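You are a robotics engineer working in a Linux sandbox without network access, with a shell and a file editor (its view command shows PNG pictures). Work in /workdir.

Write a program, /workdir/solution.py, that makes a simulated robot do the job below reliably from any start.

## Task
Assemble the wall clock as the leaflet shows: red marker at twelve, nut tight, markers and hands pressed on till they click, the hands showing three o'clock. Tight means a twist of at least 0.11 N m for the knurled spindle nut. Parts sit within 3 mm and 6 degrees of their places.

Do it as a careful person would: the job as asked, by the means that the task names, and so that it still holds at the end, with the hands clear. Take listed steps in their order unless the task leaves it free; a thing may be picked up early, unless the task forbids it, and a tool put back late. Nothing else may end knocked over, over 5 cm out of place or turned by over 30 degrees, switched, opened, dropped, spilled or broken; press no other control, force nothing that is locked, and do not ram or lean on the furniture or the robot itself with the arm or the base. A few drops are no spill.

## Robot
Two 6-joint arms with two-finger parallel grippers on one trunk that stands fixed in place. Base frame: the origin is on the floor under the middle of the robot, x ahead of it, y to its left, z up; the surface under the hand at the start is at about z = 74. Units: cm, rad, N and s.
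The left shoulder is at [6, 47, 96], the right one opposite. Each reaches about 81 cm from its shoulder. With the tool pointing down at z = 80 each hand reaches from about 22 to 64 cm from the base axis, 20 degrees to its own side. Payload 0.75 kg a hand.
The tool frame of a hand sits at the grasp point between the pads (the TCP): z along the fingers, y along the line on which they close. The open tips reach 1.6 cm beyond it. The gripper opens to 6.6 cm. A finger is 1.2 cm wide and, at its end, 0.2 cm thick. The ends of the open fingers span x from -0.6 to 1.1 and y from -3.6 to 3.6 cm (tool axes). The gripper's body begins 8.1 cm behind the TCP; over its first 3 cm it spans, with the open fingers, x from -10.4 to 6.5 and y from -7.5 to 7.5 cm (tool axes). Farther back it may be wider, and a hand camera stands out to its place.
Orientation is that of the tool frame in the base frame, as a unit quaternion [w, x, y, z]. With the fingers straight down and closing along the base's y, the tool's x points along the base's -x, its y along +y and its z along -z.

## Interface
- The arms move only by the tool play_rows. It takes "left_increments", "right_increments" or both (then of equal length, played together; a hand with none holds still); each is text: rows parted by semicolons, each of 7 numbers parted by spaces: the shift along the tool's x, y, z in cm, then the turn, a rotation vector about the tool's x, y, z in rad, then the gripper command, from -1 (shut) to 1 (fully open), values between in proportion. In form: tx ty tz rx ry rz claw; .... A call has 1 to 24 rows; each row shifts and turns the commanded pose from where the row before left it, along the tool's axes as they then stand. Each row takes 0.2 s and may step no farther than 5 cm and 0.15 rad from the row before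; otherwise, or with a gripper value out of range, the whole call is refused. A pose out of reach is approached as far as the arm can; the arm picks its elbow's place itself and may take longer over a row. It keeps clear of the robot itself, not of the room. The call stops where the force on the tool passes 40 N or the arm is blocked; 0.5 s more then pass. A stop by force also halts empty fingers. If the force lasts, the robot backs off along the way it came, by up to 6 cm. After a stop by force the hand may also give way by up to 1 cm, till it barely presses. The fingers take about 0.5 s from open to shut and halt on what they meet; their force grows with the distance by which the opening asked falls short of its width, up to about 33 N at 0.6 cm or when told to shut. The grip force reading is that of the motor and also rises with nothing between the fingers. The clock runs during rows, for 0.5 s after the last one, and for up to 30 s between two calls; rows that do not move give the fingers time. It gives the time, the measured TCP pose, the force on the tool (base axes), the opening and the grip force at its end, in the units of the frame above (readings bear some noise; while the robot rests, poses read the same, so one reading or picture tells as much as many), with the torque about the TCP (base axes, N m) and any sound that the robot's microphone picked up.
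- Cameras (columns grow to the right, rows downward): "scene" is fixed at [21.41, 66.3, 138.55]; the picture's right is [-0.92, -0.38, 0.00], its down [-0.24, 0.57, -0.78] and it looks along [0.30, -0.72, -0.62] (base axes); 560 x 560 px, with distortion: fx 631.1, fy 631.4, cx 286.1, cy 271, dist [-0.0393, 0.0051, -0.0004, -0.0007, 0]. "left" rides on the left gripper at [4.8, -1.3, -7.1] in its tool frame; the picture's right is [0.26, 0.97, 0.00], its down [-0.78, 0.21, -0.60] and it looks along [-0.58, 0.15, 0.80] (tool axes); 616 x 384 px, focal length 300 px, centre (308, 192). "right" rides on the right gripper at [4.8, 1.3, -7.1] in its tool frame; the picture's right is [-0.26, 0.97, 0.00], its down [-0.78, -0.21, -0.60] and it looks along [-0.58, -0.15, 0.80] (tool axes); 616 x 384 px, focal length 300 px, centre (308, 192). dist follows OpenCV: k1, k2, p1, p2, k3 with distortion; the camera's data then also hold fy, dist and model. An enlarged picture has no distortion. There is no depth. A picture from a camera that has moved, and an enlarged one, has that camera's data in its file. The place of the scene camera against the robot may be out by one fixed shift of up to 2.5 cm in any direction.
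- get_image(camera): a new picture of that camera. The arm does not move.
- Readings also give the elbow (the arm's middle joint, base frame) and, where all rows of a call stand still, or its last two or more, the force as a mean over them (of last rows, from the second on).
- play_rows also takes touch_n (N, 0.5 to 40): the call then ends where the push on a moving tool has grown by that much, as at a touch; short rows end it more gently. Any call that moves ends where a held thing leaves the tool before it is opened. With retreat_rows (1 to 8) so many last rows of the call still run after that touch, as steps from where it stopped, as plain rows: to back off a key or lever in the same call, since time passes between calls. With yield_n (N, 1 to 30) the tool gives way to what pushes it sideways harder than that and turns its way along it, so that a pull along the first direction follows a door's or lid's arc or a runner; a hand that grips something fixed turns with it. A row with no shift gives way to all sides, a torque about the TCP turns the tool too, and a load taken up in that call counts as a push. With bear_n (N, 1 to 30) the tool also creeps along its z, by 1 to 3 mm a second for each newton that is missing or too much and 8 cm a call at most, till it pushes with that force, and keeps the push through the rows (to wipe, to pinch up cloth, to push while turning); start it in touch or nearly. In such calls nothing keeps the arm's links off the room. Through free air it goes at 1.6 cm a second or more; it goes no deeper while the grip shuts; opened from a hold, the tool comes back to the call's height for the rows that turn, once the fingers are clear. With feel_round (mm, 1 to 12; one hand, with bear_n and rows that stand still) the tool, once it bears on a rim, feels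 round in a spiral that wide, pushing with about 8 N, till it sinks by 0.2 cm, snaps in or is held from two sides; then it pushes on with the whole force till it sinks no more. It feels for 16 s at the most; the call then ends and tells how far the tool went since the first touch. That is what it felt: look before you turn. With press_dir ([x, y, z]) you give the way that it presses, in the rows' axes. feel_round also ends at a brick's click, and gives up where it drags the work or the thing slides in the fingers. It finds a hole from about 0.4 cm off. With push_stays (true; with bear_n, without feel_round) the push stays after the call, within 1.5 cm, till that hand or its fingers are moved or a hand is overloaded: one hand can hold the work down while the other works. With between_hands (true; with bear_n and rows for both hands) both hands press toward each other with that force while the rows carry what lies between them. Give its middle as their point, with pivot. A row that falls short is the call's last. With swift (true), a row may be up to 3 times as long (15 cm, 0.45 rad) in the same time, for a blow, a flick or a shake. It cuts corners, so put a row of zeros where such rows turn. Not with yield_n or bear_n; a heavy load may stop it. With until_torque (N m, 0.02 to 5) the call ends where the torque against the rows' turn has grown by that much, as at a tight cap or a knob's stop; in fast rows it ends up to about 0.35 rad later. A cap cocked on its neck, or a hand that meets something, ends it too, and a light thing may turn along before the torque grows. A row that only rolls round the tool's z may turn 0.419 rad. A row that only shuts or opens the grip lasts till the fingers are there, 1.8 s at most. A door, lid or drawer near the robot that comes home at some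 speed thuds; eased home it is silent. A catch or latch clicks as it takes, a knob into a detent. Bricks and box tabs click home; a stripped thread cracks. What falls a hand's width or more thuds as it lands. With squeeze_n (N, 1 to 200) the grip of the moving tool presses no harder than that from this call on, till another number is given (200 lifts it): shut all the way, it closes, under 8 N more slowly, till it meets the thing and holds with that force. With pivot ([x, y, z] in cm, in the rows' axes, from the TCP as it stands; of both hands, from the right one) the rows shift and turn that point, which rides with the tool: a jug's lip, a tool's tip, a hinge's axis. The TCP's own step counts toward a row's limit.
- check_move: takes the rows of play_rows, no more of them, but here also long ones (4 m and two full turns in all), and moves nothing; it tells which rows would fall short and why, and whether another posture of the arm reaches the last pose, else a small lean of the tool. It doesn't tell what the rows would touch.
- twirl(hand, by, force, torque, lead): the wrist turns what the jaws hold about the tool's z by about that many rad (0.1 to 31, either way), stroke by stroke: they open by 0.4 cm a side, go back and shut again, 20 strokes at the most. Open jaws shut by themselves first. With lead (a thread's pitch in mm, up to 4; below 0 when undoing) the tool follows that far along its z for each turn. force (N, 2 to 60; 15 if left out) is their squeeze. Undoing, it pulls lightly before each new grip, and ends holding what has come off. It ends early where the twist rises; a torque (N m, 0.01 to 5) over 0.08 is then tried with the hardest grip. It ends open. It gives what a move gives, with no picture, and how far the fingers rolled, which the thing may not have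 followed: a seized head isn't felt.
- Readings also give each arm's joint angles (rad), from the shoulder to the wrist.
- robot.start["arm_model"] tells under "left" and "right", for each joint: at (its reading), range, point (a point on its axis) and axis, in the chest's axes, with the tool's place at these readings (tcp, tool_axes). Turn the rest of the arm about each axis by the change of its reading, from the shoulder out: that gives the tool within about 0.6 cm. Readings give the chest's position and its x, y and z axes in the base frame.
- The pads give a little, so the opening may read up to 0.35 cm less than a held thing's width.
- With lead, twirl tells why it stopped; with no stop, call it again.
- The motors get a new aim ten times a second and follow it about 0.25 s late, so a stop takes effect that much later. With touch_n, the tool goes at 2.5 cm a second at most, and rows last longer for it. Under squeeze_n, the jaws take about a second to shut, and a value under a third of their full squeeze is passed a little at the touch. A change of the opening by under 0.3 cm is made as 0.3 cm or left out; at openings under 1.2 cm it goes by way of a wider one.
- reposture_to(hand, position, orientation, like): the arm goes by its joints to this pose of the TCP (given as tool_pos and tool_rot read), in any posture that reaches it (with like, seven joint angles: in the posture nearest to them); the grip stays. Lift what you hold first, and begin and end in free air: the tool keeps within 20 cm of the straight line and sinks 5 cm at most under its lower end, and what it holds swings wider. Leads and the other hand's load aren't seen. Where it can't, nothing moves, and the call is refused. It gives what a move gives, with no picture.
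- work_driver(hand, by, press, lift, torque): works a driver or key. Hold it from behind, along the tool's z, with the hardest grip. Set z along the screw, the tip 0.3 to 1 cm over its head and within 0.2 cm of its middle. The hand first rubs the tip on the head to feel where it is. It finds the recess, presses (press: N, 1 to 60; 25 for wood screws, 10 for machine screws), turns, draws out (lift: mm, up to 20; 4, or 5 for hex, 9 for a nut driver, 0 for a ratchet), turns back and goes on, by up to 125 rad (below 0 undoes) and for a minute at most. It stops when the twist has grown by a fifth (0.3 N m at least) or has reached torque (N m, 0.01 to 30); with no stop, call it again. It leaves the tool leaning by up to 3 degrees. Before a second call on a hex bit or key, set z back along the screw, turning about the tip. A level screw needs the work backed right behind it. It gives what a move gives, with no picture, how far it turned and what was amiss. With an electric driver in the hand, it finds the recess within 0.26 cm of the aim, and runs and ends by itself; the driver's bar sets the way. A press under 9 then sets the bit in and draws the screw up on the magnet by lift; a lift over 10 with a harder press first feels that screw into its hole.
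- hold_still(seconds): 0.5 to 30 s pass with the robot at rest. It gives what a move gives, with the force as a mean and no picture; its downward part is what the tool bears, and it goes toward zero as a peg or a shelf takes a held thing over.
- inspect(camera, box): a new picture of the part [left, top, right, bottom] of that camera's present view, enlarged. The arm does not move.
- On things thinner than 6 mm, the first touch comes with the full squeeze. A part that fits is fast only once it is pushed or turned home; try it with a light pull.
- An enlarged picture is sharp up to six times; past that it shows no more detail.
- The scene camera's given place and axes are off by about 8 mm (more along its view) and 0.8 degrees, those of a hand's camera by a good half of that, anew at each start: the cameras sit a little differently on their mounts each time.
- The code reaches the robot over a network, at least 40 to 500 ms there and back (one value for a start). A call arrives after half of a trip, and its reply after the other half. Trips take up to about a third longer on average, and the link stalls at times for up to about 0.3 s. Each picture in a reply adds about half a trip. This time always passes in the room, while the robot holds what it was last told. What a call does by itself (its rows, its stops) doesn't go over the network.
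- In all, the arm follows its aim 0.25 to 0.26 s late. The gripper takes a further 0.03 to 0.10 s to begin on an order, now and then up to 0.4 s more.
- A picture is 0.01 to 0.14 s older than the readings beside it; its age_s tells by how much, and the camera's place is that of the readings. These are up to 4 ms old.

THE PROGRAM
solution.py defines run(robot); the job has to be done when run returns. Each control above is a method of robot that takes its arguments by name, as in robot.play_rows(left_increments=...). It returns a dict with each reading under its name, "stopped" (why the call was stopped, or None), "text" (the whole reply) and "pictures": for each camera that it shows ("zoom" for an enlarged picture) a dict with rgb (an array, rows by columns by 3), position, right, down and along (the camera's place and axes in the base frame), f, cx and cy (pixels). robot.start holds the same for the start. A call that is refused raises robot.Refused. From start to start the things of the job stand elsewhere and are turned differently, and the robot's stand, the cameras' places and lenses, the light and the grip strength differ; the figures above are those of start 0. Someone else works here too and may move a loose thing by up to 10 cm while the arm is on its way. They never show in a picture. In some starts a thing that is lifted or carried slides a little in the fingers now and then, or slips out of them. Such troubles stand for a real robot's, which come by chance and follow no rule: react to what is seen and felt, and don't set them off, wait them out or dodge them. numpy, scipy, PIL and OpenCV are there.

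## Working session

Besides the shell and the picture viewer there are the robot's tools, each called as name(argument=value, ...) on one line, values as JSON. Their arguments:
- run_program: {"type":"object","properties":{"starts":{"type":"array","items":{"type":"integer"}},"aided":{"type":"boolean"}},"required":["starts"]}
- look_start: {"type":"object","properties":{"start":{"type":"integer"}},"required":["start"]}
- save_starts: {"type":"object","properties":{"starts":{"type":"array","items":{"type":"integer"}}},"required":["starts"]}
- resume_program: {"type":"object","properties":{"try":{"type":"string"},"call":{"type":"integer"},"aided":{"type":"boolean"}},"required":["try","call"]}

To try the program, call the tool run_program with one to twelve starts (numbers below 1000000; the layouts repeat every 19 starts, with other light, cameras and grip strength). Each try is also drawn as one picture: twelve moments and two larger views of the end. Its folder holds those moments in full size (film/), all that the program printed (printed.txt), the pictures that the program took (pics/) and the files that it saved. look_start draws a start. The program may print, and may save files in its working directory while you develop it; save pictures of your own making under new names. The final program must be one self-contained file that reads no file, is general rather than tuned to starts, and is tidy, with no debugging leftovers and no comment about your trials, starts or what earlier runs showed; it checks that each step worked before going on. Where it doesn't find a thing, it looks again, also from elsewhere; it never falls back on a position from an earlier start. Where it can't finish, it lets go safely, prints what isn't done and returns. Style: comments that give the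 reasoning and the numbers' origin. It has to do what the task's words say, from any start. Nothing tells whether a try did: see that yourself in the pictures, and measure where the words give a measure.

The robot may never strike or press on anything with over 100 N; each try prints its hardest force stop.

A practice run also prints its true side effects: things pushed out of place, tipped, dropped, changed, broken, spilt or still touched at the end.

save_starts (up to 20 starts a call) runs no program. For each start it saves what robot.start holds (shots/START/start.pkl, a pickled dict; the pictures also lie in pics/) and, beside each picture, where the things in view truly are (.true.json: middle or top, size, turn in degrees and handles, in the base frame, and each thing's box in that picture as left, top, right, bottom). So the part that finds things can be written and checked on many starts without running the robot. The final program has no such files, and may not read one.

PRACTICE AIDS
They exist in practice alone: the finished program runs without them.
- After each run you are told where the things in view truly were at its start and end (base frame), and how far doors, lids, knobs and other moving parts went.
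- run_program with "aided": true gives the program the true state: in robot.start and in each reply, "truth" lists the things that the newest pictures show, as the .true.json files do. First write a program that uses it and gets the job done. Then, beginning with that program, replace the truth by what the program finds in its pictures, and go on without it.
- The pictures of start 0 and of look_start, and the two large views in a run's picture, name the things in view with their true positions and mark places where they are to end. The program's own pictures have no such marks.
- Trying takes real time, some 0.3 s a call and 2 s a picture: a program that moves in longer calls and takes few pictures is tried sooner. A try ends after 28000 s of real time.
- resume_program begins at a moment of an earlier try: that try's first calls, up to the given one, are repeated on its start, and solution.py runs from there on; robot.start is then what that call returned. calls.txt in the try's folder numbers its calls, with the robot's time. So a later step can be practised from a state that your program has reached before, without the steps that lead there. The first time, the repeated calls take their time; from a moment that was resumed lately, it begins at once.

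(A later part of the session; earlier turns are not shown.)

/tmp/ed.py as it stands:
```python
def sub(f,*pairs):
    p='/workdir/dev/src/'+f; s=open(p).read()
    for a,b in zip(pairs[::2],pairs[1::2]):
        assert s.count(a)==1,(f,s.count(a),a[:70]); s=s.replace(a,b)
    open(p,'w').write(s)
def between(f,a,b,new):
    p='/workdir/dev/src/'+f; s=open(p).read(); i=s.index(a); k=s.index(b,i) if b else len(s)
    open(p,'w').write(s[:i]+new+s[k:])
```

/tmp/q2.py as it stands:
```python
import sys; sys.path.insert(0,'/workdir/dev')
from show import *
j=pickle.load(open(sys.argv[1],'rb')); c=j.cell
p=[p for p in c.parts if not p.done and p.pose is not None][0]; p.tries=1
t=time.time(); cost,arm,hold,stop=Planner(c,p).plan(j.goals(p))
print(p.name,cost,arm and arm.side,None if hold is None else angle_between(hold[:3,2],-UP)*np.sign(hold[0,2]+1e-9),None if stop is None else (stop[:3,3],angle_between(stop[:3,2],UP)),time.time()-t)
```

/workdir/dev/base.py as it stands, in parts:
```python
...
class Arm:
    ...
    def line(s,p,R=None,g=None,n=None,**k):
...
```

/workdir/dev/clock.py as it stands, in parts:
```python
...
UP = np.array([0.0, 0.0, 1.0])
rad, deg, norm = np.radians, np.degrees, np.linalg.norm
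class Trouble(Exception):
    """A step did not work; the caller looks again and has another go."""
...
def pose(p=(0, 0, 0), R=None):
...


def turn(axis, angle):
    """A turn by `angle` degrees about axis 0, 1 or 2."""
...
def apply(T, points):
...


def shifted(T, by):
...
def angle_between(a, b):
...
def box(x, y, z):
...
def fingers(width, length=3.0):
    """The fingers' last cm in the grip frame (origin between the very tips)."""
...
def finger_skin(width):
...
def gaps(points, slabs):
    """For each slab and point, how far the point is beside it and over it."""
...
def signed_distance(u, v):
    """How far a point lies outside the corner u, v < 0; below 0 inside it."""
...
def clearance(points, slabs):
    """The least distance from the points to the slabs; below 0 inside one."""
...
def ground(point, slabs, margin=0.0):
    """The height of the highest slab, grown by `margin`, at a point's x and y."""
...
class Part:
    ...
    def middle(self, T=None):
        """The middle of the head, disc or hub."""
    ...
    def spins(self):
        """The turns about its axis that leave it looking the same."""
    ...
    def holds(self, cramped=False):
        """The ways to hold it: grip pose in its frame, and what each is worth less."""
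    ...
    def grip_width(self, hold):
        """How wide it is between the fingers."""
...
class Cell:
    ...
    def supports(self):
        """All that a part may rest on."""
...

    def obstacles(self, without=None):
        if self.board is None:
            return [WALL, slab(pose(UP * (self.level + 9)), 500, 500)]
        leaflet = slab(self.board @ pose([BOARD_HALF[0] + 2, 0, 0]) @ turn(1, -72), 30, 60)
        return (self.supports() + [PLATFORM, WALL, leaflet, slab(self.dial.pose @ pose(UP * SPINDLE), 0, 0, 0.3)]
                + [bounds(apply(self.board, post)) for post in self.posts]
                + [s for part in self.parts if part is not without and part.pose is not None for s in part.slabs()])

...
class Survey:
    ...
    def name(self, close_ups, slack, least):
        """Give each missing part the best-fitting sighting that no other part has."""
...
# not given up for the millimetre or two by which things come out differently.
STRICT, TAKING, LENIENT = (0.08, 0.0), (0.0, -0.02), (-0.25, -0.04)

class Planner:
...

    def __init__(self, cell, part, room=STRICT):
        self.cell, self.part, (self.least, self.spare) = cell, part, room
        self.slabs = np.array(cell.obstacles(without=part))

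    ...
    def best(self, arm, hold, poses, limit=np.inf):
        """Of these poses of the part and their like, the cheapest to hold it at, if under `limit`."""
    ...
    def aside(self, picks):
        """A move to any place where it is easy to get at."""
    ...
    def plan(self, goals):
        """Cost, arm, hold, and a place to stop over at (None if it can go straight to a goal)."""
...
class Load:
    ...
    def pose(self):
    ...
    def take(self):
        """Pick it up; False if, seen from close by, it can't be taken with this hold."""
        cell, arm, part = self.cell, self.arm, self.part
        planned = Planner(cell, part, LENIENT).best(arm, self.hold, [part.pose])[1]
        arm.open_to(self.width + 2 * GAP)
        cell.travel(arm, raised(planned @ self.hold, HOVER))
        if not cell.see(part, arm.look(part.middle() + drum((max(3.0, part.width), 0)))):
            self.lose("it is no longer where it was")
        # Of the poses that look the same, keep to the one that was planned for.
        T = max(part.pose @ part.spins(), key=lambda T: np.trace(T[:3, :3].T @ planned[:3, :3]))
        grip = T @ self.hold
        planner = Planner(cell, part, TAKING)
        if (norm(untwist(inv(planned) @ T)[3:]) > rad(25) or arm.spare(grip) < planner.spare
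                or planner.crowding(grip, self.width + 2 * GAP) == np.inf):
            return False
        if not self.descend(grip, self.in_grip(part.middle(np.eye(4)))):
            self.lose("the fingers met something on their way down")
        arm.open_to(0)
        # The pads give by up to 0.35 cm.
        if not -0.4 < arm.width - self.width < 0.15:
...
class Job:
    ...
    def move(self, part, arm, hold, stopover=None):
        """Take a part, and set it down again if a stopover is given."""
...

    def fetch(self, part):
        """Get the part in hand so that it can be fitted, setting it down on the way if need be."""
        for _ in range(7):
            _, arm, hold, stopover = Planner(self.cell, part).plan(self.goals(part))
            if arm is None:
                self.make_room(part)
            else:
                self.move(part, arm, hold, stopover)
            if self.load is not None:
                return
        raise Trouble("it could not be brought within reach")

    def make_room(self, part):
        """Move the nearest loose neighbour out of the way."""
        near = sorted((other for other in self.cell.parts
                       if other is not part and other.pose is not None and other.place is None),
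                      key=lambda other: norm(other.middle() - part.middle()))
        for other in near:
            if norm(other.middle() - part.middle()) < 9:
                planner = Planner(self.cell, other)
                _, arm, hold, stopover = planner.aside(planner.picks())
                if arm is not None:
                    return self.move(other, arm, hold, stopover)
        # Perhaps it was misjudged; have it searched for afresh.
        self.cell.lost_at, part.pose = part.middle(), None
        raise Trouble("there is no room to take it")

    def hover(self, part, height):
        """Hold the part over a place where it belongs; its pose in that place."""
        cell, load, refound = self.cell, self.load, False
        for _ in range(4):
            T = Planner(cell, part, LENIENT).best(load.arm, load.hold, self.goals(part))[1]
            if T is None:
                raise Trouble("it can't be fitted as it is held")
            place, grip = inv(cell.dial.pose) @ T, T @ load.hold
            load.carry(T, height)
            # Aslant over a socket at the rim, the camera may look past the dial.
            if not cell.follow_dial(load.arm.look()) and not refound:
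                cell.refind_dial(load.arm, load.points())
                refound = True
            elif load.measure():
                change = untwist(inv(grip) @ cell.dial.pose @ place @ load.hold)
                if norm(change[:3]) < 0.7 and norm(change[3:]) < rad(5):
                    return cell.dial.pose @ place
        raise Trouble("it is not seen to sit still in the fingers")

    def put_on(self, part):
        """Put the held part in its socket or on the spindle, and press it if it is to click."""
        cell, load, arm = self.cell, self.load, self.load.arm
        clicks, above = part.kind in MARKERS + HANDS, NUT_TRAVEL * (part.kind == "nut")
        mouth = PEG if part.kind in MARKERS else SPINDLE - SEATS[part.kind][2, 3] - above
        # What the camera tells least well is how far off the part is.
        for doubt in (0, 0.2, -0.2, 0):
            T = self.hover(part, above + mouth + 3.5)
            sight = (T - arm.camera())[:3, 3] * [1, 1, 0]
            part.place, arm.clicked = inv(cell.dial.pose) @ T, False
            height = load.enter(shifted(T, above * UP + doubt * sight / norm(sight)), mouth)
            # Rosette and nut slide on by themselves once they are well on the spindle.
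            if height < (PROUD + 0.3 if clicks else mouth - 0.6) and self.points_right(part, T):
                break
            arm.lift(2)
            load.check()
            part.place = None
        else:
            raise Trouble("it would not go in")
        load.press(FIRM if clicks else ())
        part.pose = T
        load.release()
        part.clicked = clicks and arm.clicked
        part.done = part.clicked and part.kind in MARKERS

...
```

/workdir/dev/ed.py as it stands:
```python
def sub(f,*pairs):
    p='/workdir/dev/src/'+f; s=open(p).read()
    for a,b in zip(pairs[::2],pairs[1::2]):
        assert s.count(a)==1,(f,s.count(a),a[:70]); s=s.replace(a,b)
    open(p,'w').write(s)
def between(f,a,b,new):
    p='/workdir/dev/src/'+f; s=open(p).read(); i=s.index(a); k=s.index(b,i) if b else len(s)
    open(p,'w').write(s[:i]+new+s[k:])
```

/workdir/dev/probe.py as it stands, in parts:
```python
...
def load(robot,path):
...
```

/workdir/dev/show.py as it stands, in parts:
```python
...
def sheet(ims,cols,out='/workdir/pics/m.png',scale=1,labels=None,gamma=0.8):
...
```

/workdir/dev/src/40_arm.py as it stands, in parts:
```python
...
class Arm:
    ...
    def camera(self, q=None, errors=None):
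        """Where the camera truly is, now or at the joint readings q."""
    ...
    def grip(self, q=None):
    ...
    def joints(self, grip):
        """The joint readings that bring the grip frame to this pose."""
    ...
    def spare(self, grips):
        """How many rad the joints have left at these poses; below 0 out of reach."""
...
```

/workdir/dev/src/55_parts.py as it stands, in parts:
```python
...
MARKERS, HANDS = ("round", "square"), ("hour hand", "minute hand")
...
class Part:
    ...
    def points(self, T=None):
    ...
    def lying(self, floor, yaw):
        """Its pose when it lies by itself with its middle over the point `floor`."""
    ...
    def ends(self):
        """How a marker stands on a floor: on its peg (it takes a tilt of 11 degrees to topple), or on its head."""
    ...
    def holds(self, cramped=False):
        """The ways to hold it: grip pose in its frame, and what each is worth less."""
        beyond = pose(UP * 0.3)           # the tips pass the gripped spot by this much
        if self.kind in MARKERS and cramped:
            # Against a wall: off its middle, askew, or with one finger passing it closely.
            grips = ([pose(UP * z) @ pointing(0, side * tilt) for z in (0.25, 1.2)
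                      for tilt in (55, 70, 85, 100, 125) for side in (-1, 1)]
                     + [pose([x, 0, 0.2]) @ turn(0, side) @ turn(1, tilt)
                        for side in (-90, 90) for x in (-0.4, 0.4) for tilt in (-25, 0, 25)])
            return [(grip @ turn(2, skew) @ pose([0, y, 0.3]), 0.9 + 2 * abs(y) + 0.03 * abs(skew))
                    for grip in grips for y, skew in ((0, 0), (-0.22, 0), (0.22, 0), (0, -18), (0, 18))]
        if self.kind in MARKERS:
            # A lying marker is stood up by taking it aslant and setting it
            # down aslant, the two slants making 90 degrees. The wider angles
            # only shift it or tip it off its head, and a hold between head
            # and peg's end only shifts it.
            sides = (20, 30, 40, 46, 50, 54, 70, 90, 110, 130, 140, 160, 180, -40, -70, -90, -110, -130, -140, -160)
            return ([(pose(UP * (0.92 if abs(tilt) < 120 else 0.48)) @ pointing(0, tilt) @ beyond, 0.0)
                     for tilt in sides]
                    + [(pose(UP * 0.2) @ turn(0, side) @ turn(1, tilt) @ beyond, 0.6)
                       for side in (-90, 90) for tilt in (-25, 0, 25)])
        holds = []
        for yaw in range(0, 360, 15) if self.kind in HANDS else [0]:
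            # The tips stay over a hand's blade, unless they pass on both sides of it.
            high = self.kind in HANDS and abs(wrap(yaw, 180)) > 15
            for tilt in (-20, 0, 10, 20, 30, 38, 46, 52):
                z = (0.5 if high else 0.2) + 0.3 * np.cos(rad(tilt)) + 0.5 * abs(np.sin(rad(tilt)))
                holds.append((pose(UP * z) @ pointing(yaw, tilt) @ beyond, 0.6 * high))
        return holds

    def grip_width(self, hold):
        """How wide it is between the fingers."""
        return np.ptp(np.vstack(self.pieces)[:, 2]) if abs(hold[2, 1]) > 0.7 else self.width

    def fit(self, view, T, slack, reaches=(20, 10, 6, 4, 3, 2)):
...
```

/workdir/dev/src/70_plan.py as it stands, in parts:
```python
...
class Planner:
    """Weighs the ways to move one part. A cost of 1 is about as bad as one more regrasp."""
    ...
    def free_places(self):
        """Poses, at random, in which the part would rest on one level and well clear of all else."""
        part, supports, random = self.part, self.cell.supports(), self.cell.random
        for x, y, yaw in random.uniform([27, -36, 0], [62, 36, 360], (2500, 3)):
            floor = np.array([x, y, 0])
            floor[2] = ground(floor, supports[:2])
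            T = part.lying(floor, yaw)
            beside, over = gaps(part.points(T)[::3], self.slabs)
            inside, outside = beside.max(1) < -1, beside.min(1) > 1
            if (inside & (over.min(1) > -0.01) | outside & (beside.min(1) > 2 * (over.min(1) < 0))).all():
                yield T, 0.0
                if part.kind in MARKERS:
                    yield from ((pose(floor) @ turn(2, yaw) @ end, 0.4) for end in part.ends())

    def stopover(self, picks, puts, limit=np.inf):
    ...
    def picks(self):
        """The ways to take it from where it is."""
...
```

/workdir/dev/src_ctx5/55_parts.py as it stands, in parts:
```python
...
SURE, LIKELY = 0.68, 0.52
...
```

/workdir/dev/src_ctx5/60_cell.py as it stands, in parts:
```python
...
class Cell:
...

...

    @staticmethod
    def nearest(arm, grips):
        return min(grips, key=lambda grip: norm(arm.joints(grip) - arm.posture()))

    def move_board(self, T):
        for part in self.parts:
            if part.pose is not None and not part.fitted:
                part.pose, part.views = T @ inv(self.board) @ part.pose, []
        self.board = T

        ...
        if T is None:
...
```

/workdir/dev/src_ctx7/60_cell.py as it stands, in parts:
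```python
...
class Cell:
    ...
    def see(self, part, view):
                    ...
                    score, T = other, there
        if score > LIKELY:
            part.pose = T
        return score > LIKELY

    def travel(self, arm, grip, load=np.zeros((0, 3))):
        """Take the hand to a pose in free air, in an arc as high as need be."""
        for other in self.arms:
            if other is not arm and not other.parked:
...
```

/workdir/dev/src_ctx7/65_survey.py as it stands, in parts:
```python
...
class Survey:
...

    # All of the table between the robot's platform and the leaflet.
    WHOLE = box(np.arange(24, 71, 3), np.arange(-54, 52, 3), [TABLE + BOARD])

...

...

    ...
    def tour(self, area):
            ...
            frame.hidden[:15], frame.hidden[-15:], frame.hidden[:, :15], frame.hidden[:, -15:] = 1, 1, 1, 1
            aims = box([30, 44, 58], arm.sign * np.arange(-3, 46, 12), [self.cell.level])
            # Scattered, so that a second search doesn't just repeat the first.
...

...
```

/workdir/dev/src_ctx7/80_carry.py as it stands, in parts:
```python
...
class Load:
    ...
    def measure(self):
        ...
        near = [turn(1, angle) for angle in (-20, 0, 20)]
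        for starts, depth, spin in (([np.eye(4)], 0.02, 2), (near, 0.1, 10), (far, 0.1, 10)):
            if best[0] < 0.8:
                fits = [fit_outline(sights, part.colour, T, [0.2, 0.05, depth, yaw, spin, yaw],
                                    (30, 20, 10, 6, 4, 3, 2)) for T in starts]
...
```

```bash
cd /workdir/dev; python3 - <<'E'
from ed import *
sub('55_parts.py','''                       for side in (-90, 90) for tilt in (-25, 0, 25)])
        holds''','''                       for side in (-90, 90) for tilt in (-50, -40, -25, 0, 25, 40, 50)])
        holds''')
sub('65_survey.py','np.arange(24, 71, 3)','np.arange(21, 71, 3)','box([30, 44, 58]','box([29, 44, 58]')
sub('70_plan.py','''                yield T, 0.0
                if part.kind in MARKERS:
                    yield from ((pose(floor) @ turn(2, yaw) @ end, 0.4) for end in part.ends())
''','''                # Were it moved 10 cm toward the platform, it should still be in reach.
                risk = 0.12 * max(31 - x, 0)
                yield T, risk
                if part.kind in MARKERS:
                    yield from ((pose(floor) @ turn(2, yaw) @ end, risk + 0.4) for end in part.ends())
''')
E
./build.sh; cd ..; python3 /tmp/q2.py runs/044_start13/job_314.pkl; cat > /tmp/mc.py <<'E'
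import sys; sys.path.insert(0,'/workdir/dev')
from show import *
import glob
rng=np.random.default_rng(1); ims=[]
for run in sys.argv[1:]:
    f=sorted(glob.glob(f'/workdir/runs/{run}/job_*.pkl'),key=lambda f:int(f.split('_')[-1][:-4]))[4]
    j=pickle.load(open(f,'rb')); c=j.cell
    p=[p for p in c.parts if p.kind=='round'][0]; p.tries=1
    im=np.full((660,400,3),255,'u1'); px=lambda q:(int((q[0]-12)*6),int((55-q[1])*6))
    sl=np.array(c.obstacles(without=p)); 
    G=box(np.arange(12,78,1/6),np.arange(-55,55,1/6),[0]); 
    for k,s in enumerate(sl):
        if abs(s[10])>0.9 and s[12]<200:
            m=gaps(G,[s])[0][0]<0
            q=G[m]; im[((55-q[:,1])*6).astype(int).clip(0,659),((q[:,0]-12)*6).astype(int).clip(0,399)]-=30
    n=bad=0
    while n<500:
        x,y,yaw=rng.uniform([19,-50,0],[70,50,360]); fl=np.array([x,y,0.]); fl[2]=ground(fl,c.supports())
        p.pose=p.lying(fl,yaw)
        if clearance(p.points(),sl)<-0.03: continue
        n+=1; pl=Planner(c,p); ok=bool(pl.picks()); bad+=not ok
        a,b=apply(p.pose,[[0,0,-1],[0,0,1.4]]); cv2.line(im,px(a),px(b),(0,160,0) if ok else (255,0,0),1 if ok else 2)
    print(run,bad/n); ims.append(im)
sheet(ims,3)
E
time python3 /tmp/mc.py 044_start14 044_start9 044_start3
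```

```text
yellow square marker inf None None None 0.18247532844543457
044_start14 0.024
044_start9 0.028
044_start3 0.054
real	1m36.323s
user	1m37.057s
sys	0m0.334s
```

View /workdir/pics/m.png

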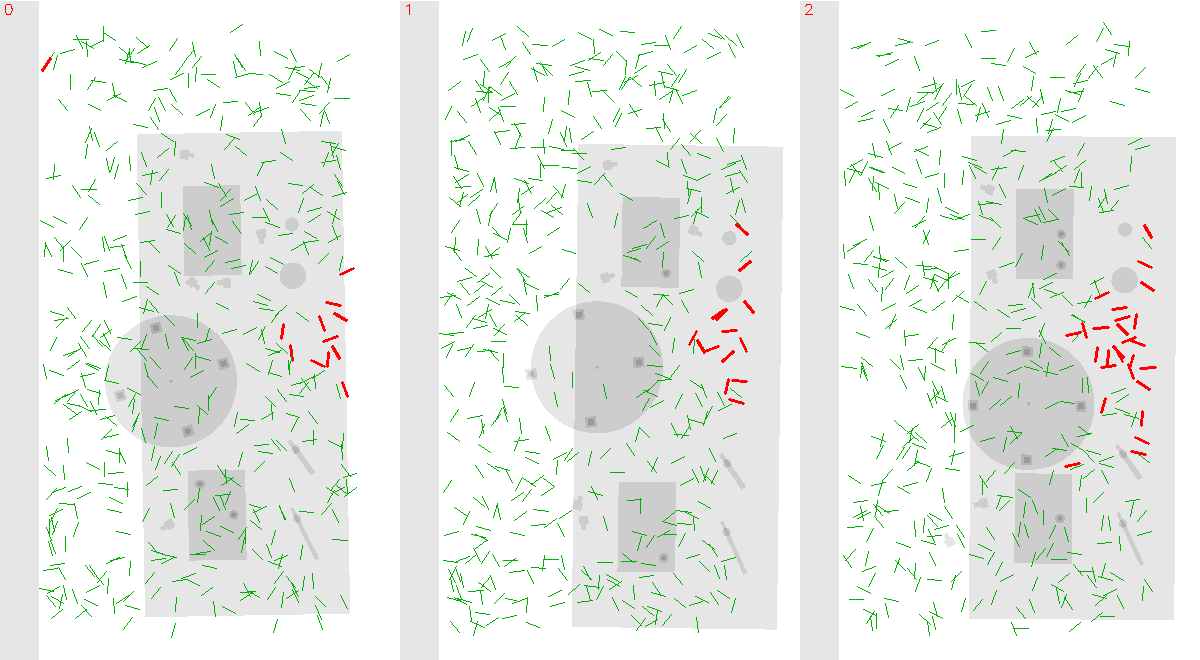

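```bash
cd /workdir; cat > /tmp/r2.py <<'E'
import sys; sys.path.insert(0,'/workdir/dev')
from show import *
j=pickle.load(open(sys.argv[1],'rb')); c=j.cell
p=[p for p in c.parts if not p.done and p.pose is not None][0]; p.tries=1
pl=Planner(c,p); print(pl.picks())
for arm in c.arms:
  for hold,extra in p.holds():
    for T in p.pose@p.spins():
        g=T@hold
        if g[2,2]<-0.5 and abs(g[2,1])<0.24 and abs(hold[2,1])>0.7:
            w=p.grip_width(hold)+2*GAP
            fs=signed_distance(*gaps(apply(g,finger_skin(w)),pl.slabs)).min(1); bs=signed_distance(*gaps(apply(g,BODY),pl.slabs)).min(1)
            print(arm.side,g[:3,2].round(2),g[:3,0].round(2),'spare %.2f'%arm.spare(g),arm.joints(g).round(2),'fing %.2f (%d) body %.2f (%d)'%(fs.min(),fs.argmin(),bs.min(),bs.argmin())) if g[0,2]<0 and arm.side=='right' else 0
E
python3 /tmp/r2.py runs/044_start13/job_314.pkl
```

```text
[]
right [-0.54 -0.34 -0.77] [-0.65 -0.41  0.64] spare 0.16 [1.03 1.02 1.1  0.34 1.69 0.44] fing 0.35 (0) body -1.21 (2)
right [-0.65 -0.41 -0.64] [-0.54 -0.34  0.77] spare 0.01 [1.01 1.17 0.88 0.4  1.92 0.46] fing 0.32 (0) body -3.85 (2)
right [-0.36 -0.23 -0.91] [-0.77 -0.48  0.42] spare 0.36 [1.08 0.82 1.39 0.25 1.35 0.46] fing 0.14 (5) body -0.69 (5)
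right [-0.54 -0.34 -0.77] [-0.65 -0.41  0.64] spare 0.16 [1.03 1.02 1.1  0.34 1.69 0.44] fing 0.35 (0) body -1.21 (2)
right [-0.65 -0.41 -0.64] [-0.54 -0.34  0.77] spare 0.01 [1.01 1.17 0.88 0.4  1.92 0.46] fing 0.32 (0) body -3.85 (2)
right [-0.65 -0.41 -0.64] [ 0.54  0.34 -0.77] spare 0.05 [ 1.02  1.13  0.93  0.4   1.89 -2.68] fing 0.32 (0) body -1.23 (2)
right [-0.54 -0.34 -0.77] [ 0.65  0.41 -0.64] spare 0.19 [ 1.04  0.99  1.15  0.34  1.67 -2.7 ] fing 0.35 (0) body 0.36 (11)
right [-0.36 -0.23 -0.91] [ 0.77  0.48 -0.42] spare 0.23 [ 1.09  0.8   1.42  0.26  1.33 -2.67] fing -0.17 (5) body -0.25 (5)
right [-0.65 -0.41 -0.64] [ 0.54  0.34 -0.77] spare 0.05 [ 1.02  1.13  0.93  0.4   1.89 -2.68] fing 0.32 (0) body -1.23 (2)
right [-0.54 -0.34 -0.77] [ 0.65  0.41 -0.64] spare 0.19 [ 1.04  0.99  1.15  0.34  1.67 -2.7 ] fing 0.35 (0) body 0.36 (11)
```

```bash
cd /workdir/dev; python3 - <<'E'
from ed import *
between('85_job.py','    def fetch(self, part):','    def hover(self','''    def fetch(self, part):
        """Get the part in hand so that it can be fitted, setting it down on the way if need be."""
        for _ in range(7):
            self.move(*self.next_move(part))
            if self.load is not None:
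                return
        raise Trouble("it could not be brought within reach")

    def next_move(self, part):
        """What to take, and how: the part, else a loose neighbour that is in its way, else the part with less room."""
        cell, goals = self.cell, self.goals(part)
        cost, *move = Planner(cell, part).plan(goals)
        if cost == np.inf:
            loose = [other for other in cell.parts if other.pose is not None and other.place is None]
            near = sorted((other for other in loose if 0 < norm(other.middle() - part.middle()) < 9),
                          key=lambda other: norm(other.middle() - part.middle()))
            for other in near if Planner(cell, part, without=near).picks() else []:
                planner = Planner(cell, other)
                cost, *move = planner.aside(planner.picks())
                if cost < np.inf:
                    return other, *move
            cost, *move = Planner(cell, part, TIGHTLY).plan(goals)
        if cost == np.inf:
            # Perhaps it was misjudged; have it searched for afresh.
            cell.lost_at, part.pose = part.middle(), None
            raise Trouble("there is no room to take it")
        return part, *move

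''')
sub('70_plan.py','''STRICT, TAKING, LENIENT = (0.08, 0.0), (0.0, -0.02), (-0.25, -0.04)''','''AMPLY, TIGHTLY, BARELY = (0.08, 0.0), (-0.04, -0.02), (-0.25, -0.04)''',
'room=STRICT):','room=AMPLY, without=()):','cell.obstacles(without=part)','cell.obstacles(without=[part, *without])')
sub('60_cell.py','def obstacles(self, without=None):','def obstacles(self, without=()):','if part is not without and','if part not in without and')
sub('80_carry.py','''        planned = Planner(cell, part, LENIENT).best(arm, self.hold, [part.pose])[1]
''','''        planned, room = Planner(cell, part).best(arm, self.hold, [part.pose])[1], TIGHTLY
        if planned is None:
            planned, room = Planner(cell, part, TIGHTLY).best(arm, self.hold, [part.pose])[1], BARELY
''','planner = Planner(cell, part, TAKING)','planner = Planner(cell, part, room)')
E
sed -i 's/LENIENT/BARELY/g' src/*.py; ./build.sh; grep -n "STRICT\|TAKING\|make_room" clock.py probe.py; cd ..; cat > /tmp/q2.py <<'E'
import sys; sys.path.insert(0,'/workdir/dev')
from show import *
j=pickle.load(open(sys.argv[1],'rb')); c=j.cell
p=[p for p in c.parts if not p.done and p.pose is not None][0]; p.tries=1
t=time.time(); o,arm,hold,stop=j.next_move(p)
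print(p.name,o.name,arm and arm.side,None if hold is None else angle_between(hold[:3,2],-UP)*np.sign(hold[0,2]+1e-9),None if stop is None else (stop[:3,3],angle_between(stop[:3,2],UP)),time.time()-t)
E
python3 /tmp/q2.py runs/044_start13/job_314.pkl; python3 /tmp/q2.py runs/043_start9/job_714.pkl;  python3 /tmp/q2.py runs/043_start13/job_702.pkl; for r in 044_start1 044_start14; do ./lg.sh $r | grep -B8 -A3 '!! Try'; done
```

```text
yellow square marker yellow square marker right -90.0 (array([ 31.72, -28.64,  74.84]), np.float64(90.0)) 1.0140626430511475
orange rosette orange rosette left 45.99999999999999 None 0.05808210372924805
black round marker black round marker left -140.0 (array([40.07, 31.96, 75.63]), np.float64(90.0)) 1.0675690174102783
948  inhand True [ 1.7 -0.5 -1.4] [-1.9 0.6 -0.1] 0.94 w 1.3
959  enter [0.7 1.7 7.4] F 6 5 14 pushes 4 calls 11 q2 1.07 q4 1.44 tilt 16 hour 0
963  inhand True [ 0.3 0.3 -0.6] [0.9 0.9 0.5] 0.98 w 1.3
976  enter [1.1 0.8 8.5] F 6 5 17 pushes 4 calls 13 q2 1.11 q4 1.40 tilt 15 hour 7
980  inhand True [ 0.3 0.2 -0.5] [0.6 0.4 0.2] 0.93 w 1.3
991  enter [0.7 0.7 8.7] F -5 -5 12 pushes 4 calls 11 q2 1.12 q4 1.38 tilt 14 hour 1
995  inhand True [ 0.2 0.2 -0.4] [0.4 0.4 0.2] 0.96 w 1.3
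1013  enter [0.9 0.2 9.5] F -4 -4 11 pushes 4 calls 18 q2 1.14 q4 1.37 tilt 14 hour 0
1014  !! Trying again (minute hand): it would not go in
1016  inhand True [ 0.2 0.2 -0.3] [0.4 0.3 0.1] 0.98 w 1.3
1022  FIT teal minute hand try 2
1022  move teal minute hand right from [ 29. -19.8 74.5] tilt 0 hold 0
650  enter [ 0.1 -0.1 2.5] F -1 -8 4 pushes 0 calls 6 q2 1.39 q4 1.08 tilt 46 hour 5
652  HEARD ['heard: snap']
653  press True [18] sank 4.2
655  FIT round try 1
655  move round left from [49.9 8. 75.6] tilt 90 hold 90 stopover [38.3 17.2 75.6] tilt 90
659  see True moved 0 0 0 0.80 [-4 2 -1] tilt 90/90
663  down True [0.1 0.2 1.3] F 2 -2 3 calls 4 q2 1.05
667  inhand True [-1.6 0.9 2.6] [ 0. -58.7 1.4] 0.60 w 2.31
667  !! Trying again (round): it has turned in the fingers
669  inhand True [ 0.5 -0.2 -2.4] [-2.9 10.7 3.9] 0.87 w 2.31
676  FIT round try 1
676  move round left from [44. 8.1 75.6] tilt 89 hold 90 stopover [39.5 28.9 75.6] tilt 90
679  see True moved -1 -2 -4 0.91 [-5 -1 -5] tilt 92/90
679  move round left from [44. 7.8 75.2] tilt 92 hold 90 stopover [39. 8.9 75.6] tilt 90
682  see True moved 0 -1 0 0.85 [-5 -2 -5] tilt 92/90
686  down True [ 0.1 0.4 -0.1] F 1 -1 3 calls 4 q2 1.10
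690  inhand True [ 3.5 -0.6 -4.3] [ 1.8 41.8 -2.6] 0.66 w 2.3
690  !! Trying again (round): it has turned in the fingers
692  inhand True [-0.1 -0. 0. ] [ 0.3 8.4 -0.8] 0.75 w 2.3
699  FIT round try 2
699  move round left from [38.9 18.4 75.6] tilt 90 hold -89 stopover [38.5 6.4 75.6] tilt 90
```

```bash
cd /workdir/dev; python3 - <<'E'
from ed import *
sub('80_carry.py','''        for starts, depth, spin in (([np.eye(4)], 0.02, 2), (near, 0.1, 10), (far, 0.1, 10)):
            if best[0] < 0.8:
''','''        if part.kind == "round" and part.by_ends(self.hold):
            # That turn is then about its own axis: it can't be seen, and doesn't matter.
            near = far = []
        for starts, depth, spin in (([np.eye(4)], 0.02, 2), (near, 0.1, 10), (far, 0.1, 10)):
            if best[0] < 0.8:
''')
sub('55_parts.py','''    def grip_width(self, hold):
        """How wide it is between the fingers."""
        return np.ptp(np.vstack(self.pieces)[:, 2]) if abs(hold[2, 1]) > 0.7 else self.width
''','''    @staticmethod
    def by_ends(hold):
        return abs(hold[2, 1]) > 0.7

    def grip_width(self, hold):
        """How wide it is between the fingers."""
        return np.ptp(np.vstack(self.pieces)[:, 2]) if self.by_ends(hold) else self.width
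''')
sub('60_cell.py','''        if score > LIKELY:
            part.pose = T
        return score > LIKELY
''','''        if score > LIKELY:
            # If it seems sunk into the floor, it is that much nearer.
            sunk = ground(part.middle(T), self.supports(), -1) - apply(T, part.pieces[0])[:, 2].min()
            sight = view.camera[:3, 3] - part.middle(T)
            part.pose = shifted(T, max(sunk, 0) * sight / sight[2])
        return score > LIKELY
''')
E
./build.sh; cat /tmp/d.py
```

```text
import sys; sys.path.insert(0,'/workdir/dev')
from show import *
rows=[]
for run in sys.argv[1:]:
    d=f'/workdir/runs/{run}/'; P=pickle.load(open(d+'pics.pkl','rb')); j=pickle.load(open(sorted(glob.glob(d+'job_*.pkl'))[0],'rb'))
    k=0; side=None
    for l in open(d+'log.txt'):
        w=l.split()
        if len(w)<3: continue
        if w[2]=='move': side='left' if ' left ' in l else 'right'; name=l.split('move ')[1].split(' '+side)[0]; k=0; lying=int(l.split('tilt ')[1].split()[0])>45
        if w[2]=='enter':
            e=np.array(l.split('[')[1].split(']')[0].split(),float); doubt=(0,2,-2)[k]; k+=1
            if e[2]>5.5 or 'marker' not in name: continue
            n=int(w[0]); _,tag,v,pieces,T=max((p for p in P if p[0]<n and p[1]=='hand'),key=lambda p:p[0])
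            a=j.cell.arms[side=='right']; G=a.grip(v.posture); ray=apply(T,[0,0,0])-a.eye[:3,3]; ray/=norm(ray); rw=G[:3,:3]@ray; s=rw[:2]/norm(rw[:2])
            along=e[:2]@s+doubt; across=e[:2]@[-s[1],s[0]]
            col=name.split()[0]
            frame=pose([0,0,-.3])@turn(1,heading((np.array([0,0,-.3])-a.eye[:3,3])[[2,0]])); v.camera=inv(frame)@a.eye
            if col!='black': v.maps[col]=np.minimum(v.likeness(col),.4)
            ins=inv(frame)@T; sights=[(v,[apply(ins,p) for p in pieces])]; out=[]
            for ys in (.05,.005):
                F=fit_outline(sights,col,np.eye(4),[.2,ys,.5,1,3,1],(6,4,3,2,2)); out.append(F[2,3]*10)
            rows.append([along,across,*out,lying,col=='black'])
            print(run,n,side[0],name[:12],'lying' if lying else 'stand','along %.1f across %.1f'%(along,across),'-> wanted depth %.1f'%(-along/norm(rw[:2])),'| fit',np.round(out,1))
R=np.array(rows); print(np.corrcoef(R.T)[0], R.mean(0), R.std(0))
```

```bash
cd /workdir; cat > /tmp/d2.py <<'E'
import sys; sys.path.insert(0,'/workdir/dev')
from show import *
import collections
rows=collections.defaultdict(list)
for d in sorted(glob.glob('/workdir/runs/04[1-9]_*/'))+sorted(glob.glob('/workdir/runs/0[5-9]*/')):
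    if not os.path.exists(d+'pics.pkl') or not glob.glob(d+'job_*.pkl'): continue
    P=pickle.load(open(d+'pics.pkl','rb')); j=pickle.load(open(sorted(glob.glob(d+'job_*.pkl'))[0],'rb'))
    for l in open(d+'log.txt'):
        w=l.split()
        if len(w)<3: continue
        if w[2]=='move': side='left' if ' left ' in l else 'right'; name=l.split('move ')[1].split(' '+side)[0]; k=0
        if w[2]=='enter':
            e=np.array(l.split('[')[1].split(']')[0].split(),float); doubt=(0,2,-2,0)[k]; k+=1
            n=int(w[0]); _,tag,v,pieces,T=max((p for p in P if p[0]<n and p[1]=='hand'),key=lambda p:p[0])
            a=j.cell.arms[side=='right']; G=a.grip(v.posture); ray=apply(T,[0,0,0])-a.eye[:3,3]; ray/=norm(ray); rw=G[:3,:3]@ray; s=rw[:2]/norm(rw[:2])
            along=e[:2]@s+doubt; across=e[:2]@[-s[1],s[0]]
            kind=' '.join(name.split()[1:]); ok=e[2]<(6 if kind not in('rosette','nut') else 12)
            rows[kind].append((ok,k,along,across,e[2],side=='left',d.split('/')[-2]))
for kind,r in rows.items():
    A=np.array([x[:6] for x in r],float); ok=A[:,0]>0
    print(kind,len(A),'ok',ok.sum(),'first-try ok %.2f'%ok[A[:,1]==1].mean(),'mean along/across',A[ok,2:4].mean(0),'sd',A[ok,2:4].std(0))
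for x in rows['minute hand']: print(x[6],'try',x[1],'OK ' if x[0] else '   ','along %.1f across %.1f h %.1f'%x[2:5])
E
python3 /tmp/d2.py
```

```text
square marker 105 ok 87 first-try ok 0.87 mean along/across [0.09 0.18] sd [0.74 0.51]
round marker 171 ok 166 first-try ok 0.98 mean along/across [0.14 0.08] sd [0.71 0.52]
rosette 18 ok 18 first-try ok 1.00 mean along/across [ 0.01 -0.05] sd [0.84 0.58]
nut 18 ok 18 first-try ok 1.00 mean along/across [0.75 0.1 ] sd [0.82 0.64]
hour hand 26 ok 21 first-try ok 0.90 mean along/across [-0.74  0.07] sd [0.7  0.36]
minute hand 32 ok 18 first-try ok 0.68 mean along/across [-0.35 -0.02] sd [1.02 0.41]
041_start0 try 1     along 2.3 across 1.1 h 9.6
041_start0 try 2     along 4.0 across 4.3 h 9.9
041_start0 try 3 OK  along -1.9 across 0.3 h 3.4
041_start10 try 1     along -0.1 across 0.2 h 8.3
041_start10 try 2     along 3.0 across -0.5 h 9.6
041_start10 try 3 OK  along -1.6 across 0.2 h 3.5
041_start11 try 1 OK  along 0.5 across 0.7 h 3.9
041_start2 try 1     along 1.0 across 1.0 h 7.5
041_start2 try 2     along 1.4 across 0.1 h 7.8
041_start2 try 3 OK  along -0.5 across -0.0 h 2.0
041_start5 try 1 OK  along 0.1 across -0.0 h 4.2
041_start8 try 1 OK  along 0.5 across -0.1 h 2.4
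043_start12 try 1     along 1.4 across 0.9 h 8.5
043_start12 try 2     along 2.9 across 0.7 h 6.8
043_start12 try 3 OK  along 0.6 across 0.3 h 1.7
043_start16 try 1     along 3.0 across -1.0 h 9.3
043_start16 try 2     along 4.0 across -0.8 h 8.6
043_start16 try 3 OK  along -3.0 across 0.5 h 3.4
043_start17 try 1 OK  along -0.4 across -0.4 h 1.5
043_start18 try 1 OK  along -0.7 across -0.4 h 4.4
043_start4 try 1 OK  along 0.3 across -0.6 h 1.8
043_start6 try 1 OK  along 0.4 across -0.5 h 3.4
044_start1 try 1     along -1.2 across 1.4 h 7.4
044_start1 try 2     along 1.7 across 1.3 h 8.5
044_start1 try 3     along -2.3 across 0.9 h 8.7
044_start1 try 4     along 0.3 across 0.9 h 9.5
044_start1 try 1 OK  along 0.6 across -0.8 h 0.8
044_start14 try 1 OK  along -0.0 across -0.4 h 1.0
044_start15 try 1 OK  along 0.6 across 0.3 h 4.5
044_start3 try 1 OK  along 0.2 across 0.4 h 3.2
044_start7 try 1 OK  along -0.3 across 0.1 h 3.9
044_start9 try 1 OK  along -1.6 across 0.2 h 3.4
```

```bash
cd /workdir; sed -i "s/^for x in rows\['minute hand'\].*/r=rows[sys.argv[1]]\nfor i,x in enumerate(r):\n    if not x[0] or x[1]>1: print(x[6],'L' if x[5] else 'R','try',x[1],'OK ' if x[0] else '   ','along %.1f across %.1f h %.1f'%x[2:5])/" /tmp/d2.py; python3 /tmp/d2.py 'square marker' | tail -n +7; python3 /tmp/d2.py 'hour hand' | tail -n +7;  python3 /tmp/d2.py 'round marker' | tail -n +7
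```

```text
041_start0 R try 1     along 0.9 across 0.2 h 7.4
041_start0 R try 2     along 2.0 across -0.6 h 8.7
041_start0 R try 3 OK  along -0.3 across 0.9 h 1.8
041_start11 L try 1     along -0.2 across 1.6 h 7.0
041_start11 L try 2     along 3.8 across 0.6 h 9.7
041_start11 L try 3 OK  along -0.9 across 0.2 h 0.8
041_start11 R try 1     along 0.7 across 0.5 h 7.8
041_start11 R try 2     along 3.4 across 1.8 h 10.6
041_start11 R try 3 OK  along 0.2 across 0.2 h 1.9
043_start12 R try 1     along 0.5 across -0.7 h 7.9
043_start12 R try 2     along 1.3 across -1.1 h 8.8
043_start12 R try 3 OK  along -0.7 across -0.1 h 2.2
043_start12 L try 1     along 0.7 across 0.2 h 8.4
043_start12 L try 2     along 2.5 across -2.4 h 10.2
043_start12 L try 3 OK  along -0.5 across -0.6 h 2.7
043_start13 L try 1     along 1.3 across -0.4 h 7.9
043_start13 L try 2 OK  along -0.6 across -1.2 h 2.5
043_start4 L try 1     along 2.6 across 1.0 h 9.9
043_start4 L try 2     along 1.3 across 1.4 h 8.7
043_start4 L try 3 OK  along -2.5 across -0.7 h 2.0
043_start6 L try 1     along 1.4 across -2.6 h 9.8
043_start6 L try 2 OK  along -0.2 across 1.1 h 3.0
044_start14 R try 1     along 1.7 across -2.5 h 10.2
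044_start14 R try 2 OK  along 0.8 across 0.1 h 3.5
044_start15 R try 1     along 1.9 across -0.7 h 8.0
044_start15 R try 2     along 2.1 across -0.8 h 7.4
044_start15 R try 3 OK  along -0.6 across 0.4 h 1.9
044_start9 R try 1     along 1.5 across -1.2 h 8.8
044_start9 R try 2 OK  along 0.8 across 0.3 h 3.1
041_start0 R try 2     along 4.8 across 1.6 h 16.7
041_start0 R try 3 OK  along -1.0 across 0.4 h 4.1
043_start6 R try 1     along 2.4 across 0.7 h 10.6
043_start6 R try 1     along 0.2 across 1.1 h 9.7
043_start6 R try 2     along 3.4 across 0.4 h 18.7
043_start6 R try 3 OK  along -2.1 across -0.8 h 4.3
044_start9 R try 2     along 3.3 across -1.1 h 18.9
044_start9 R try 3 OK  along -1.3 across 0.6 h 4.3
041_start8 R try 1     along -1.4 across -1.5 h 9.9
041_start8 R try 2 OK  along 0.7 across -0.6 h -0.8
043_start4 L try 1     along 1.6 across -0.3 h 6.9
043_start4 L try 2     along 2.8 across -1.0 h 9.5
043_start4 L try 3 OK  along -0.9 across 0.1 h 1.6
043_start4 L try 1     along -0.4 across 1.1 h 7.0
043_start4 L try 2     along 4.1 across 0.6 h 8.4
043_start4 L try 3 OK  along -1.6 across -0.7 h 1.4
```

```bash
cd /workdir/dev; python3 - <<'E'
from ed import *
sub('85_job.py','''        # What the camera tells least well is how far off the part is.
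        for doubt in (0, 0.2, -0.2, 0):
''','''        # What the camera tells least well is how far off the part is. Pegs
        # and hubs find their way in more easily from the camera's side.
        for doubt in np.array([0, -0.15, 0.2, 0]) - 0.08 * clicks:
''')
E
./build.sh; rm -rf src_ctx8; cp -r src src_ctx8; sed -i "s/doubt=(0,2,-2,0)\[k\]/doubt=(0,2,-2,0)[k] if d<'\/workdir\/runs\/045' else (0,-1.5,2,0)[k]-0.8*('marker' in name or 'hand' in name)/" /tmp/d2.py; python3 -m pyflakes clock.py 2>/dev/null
```

```text
(no output)
```

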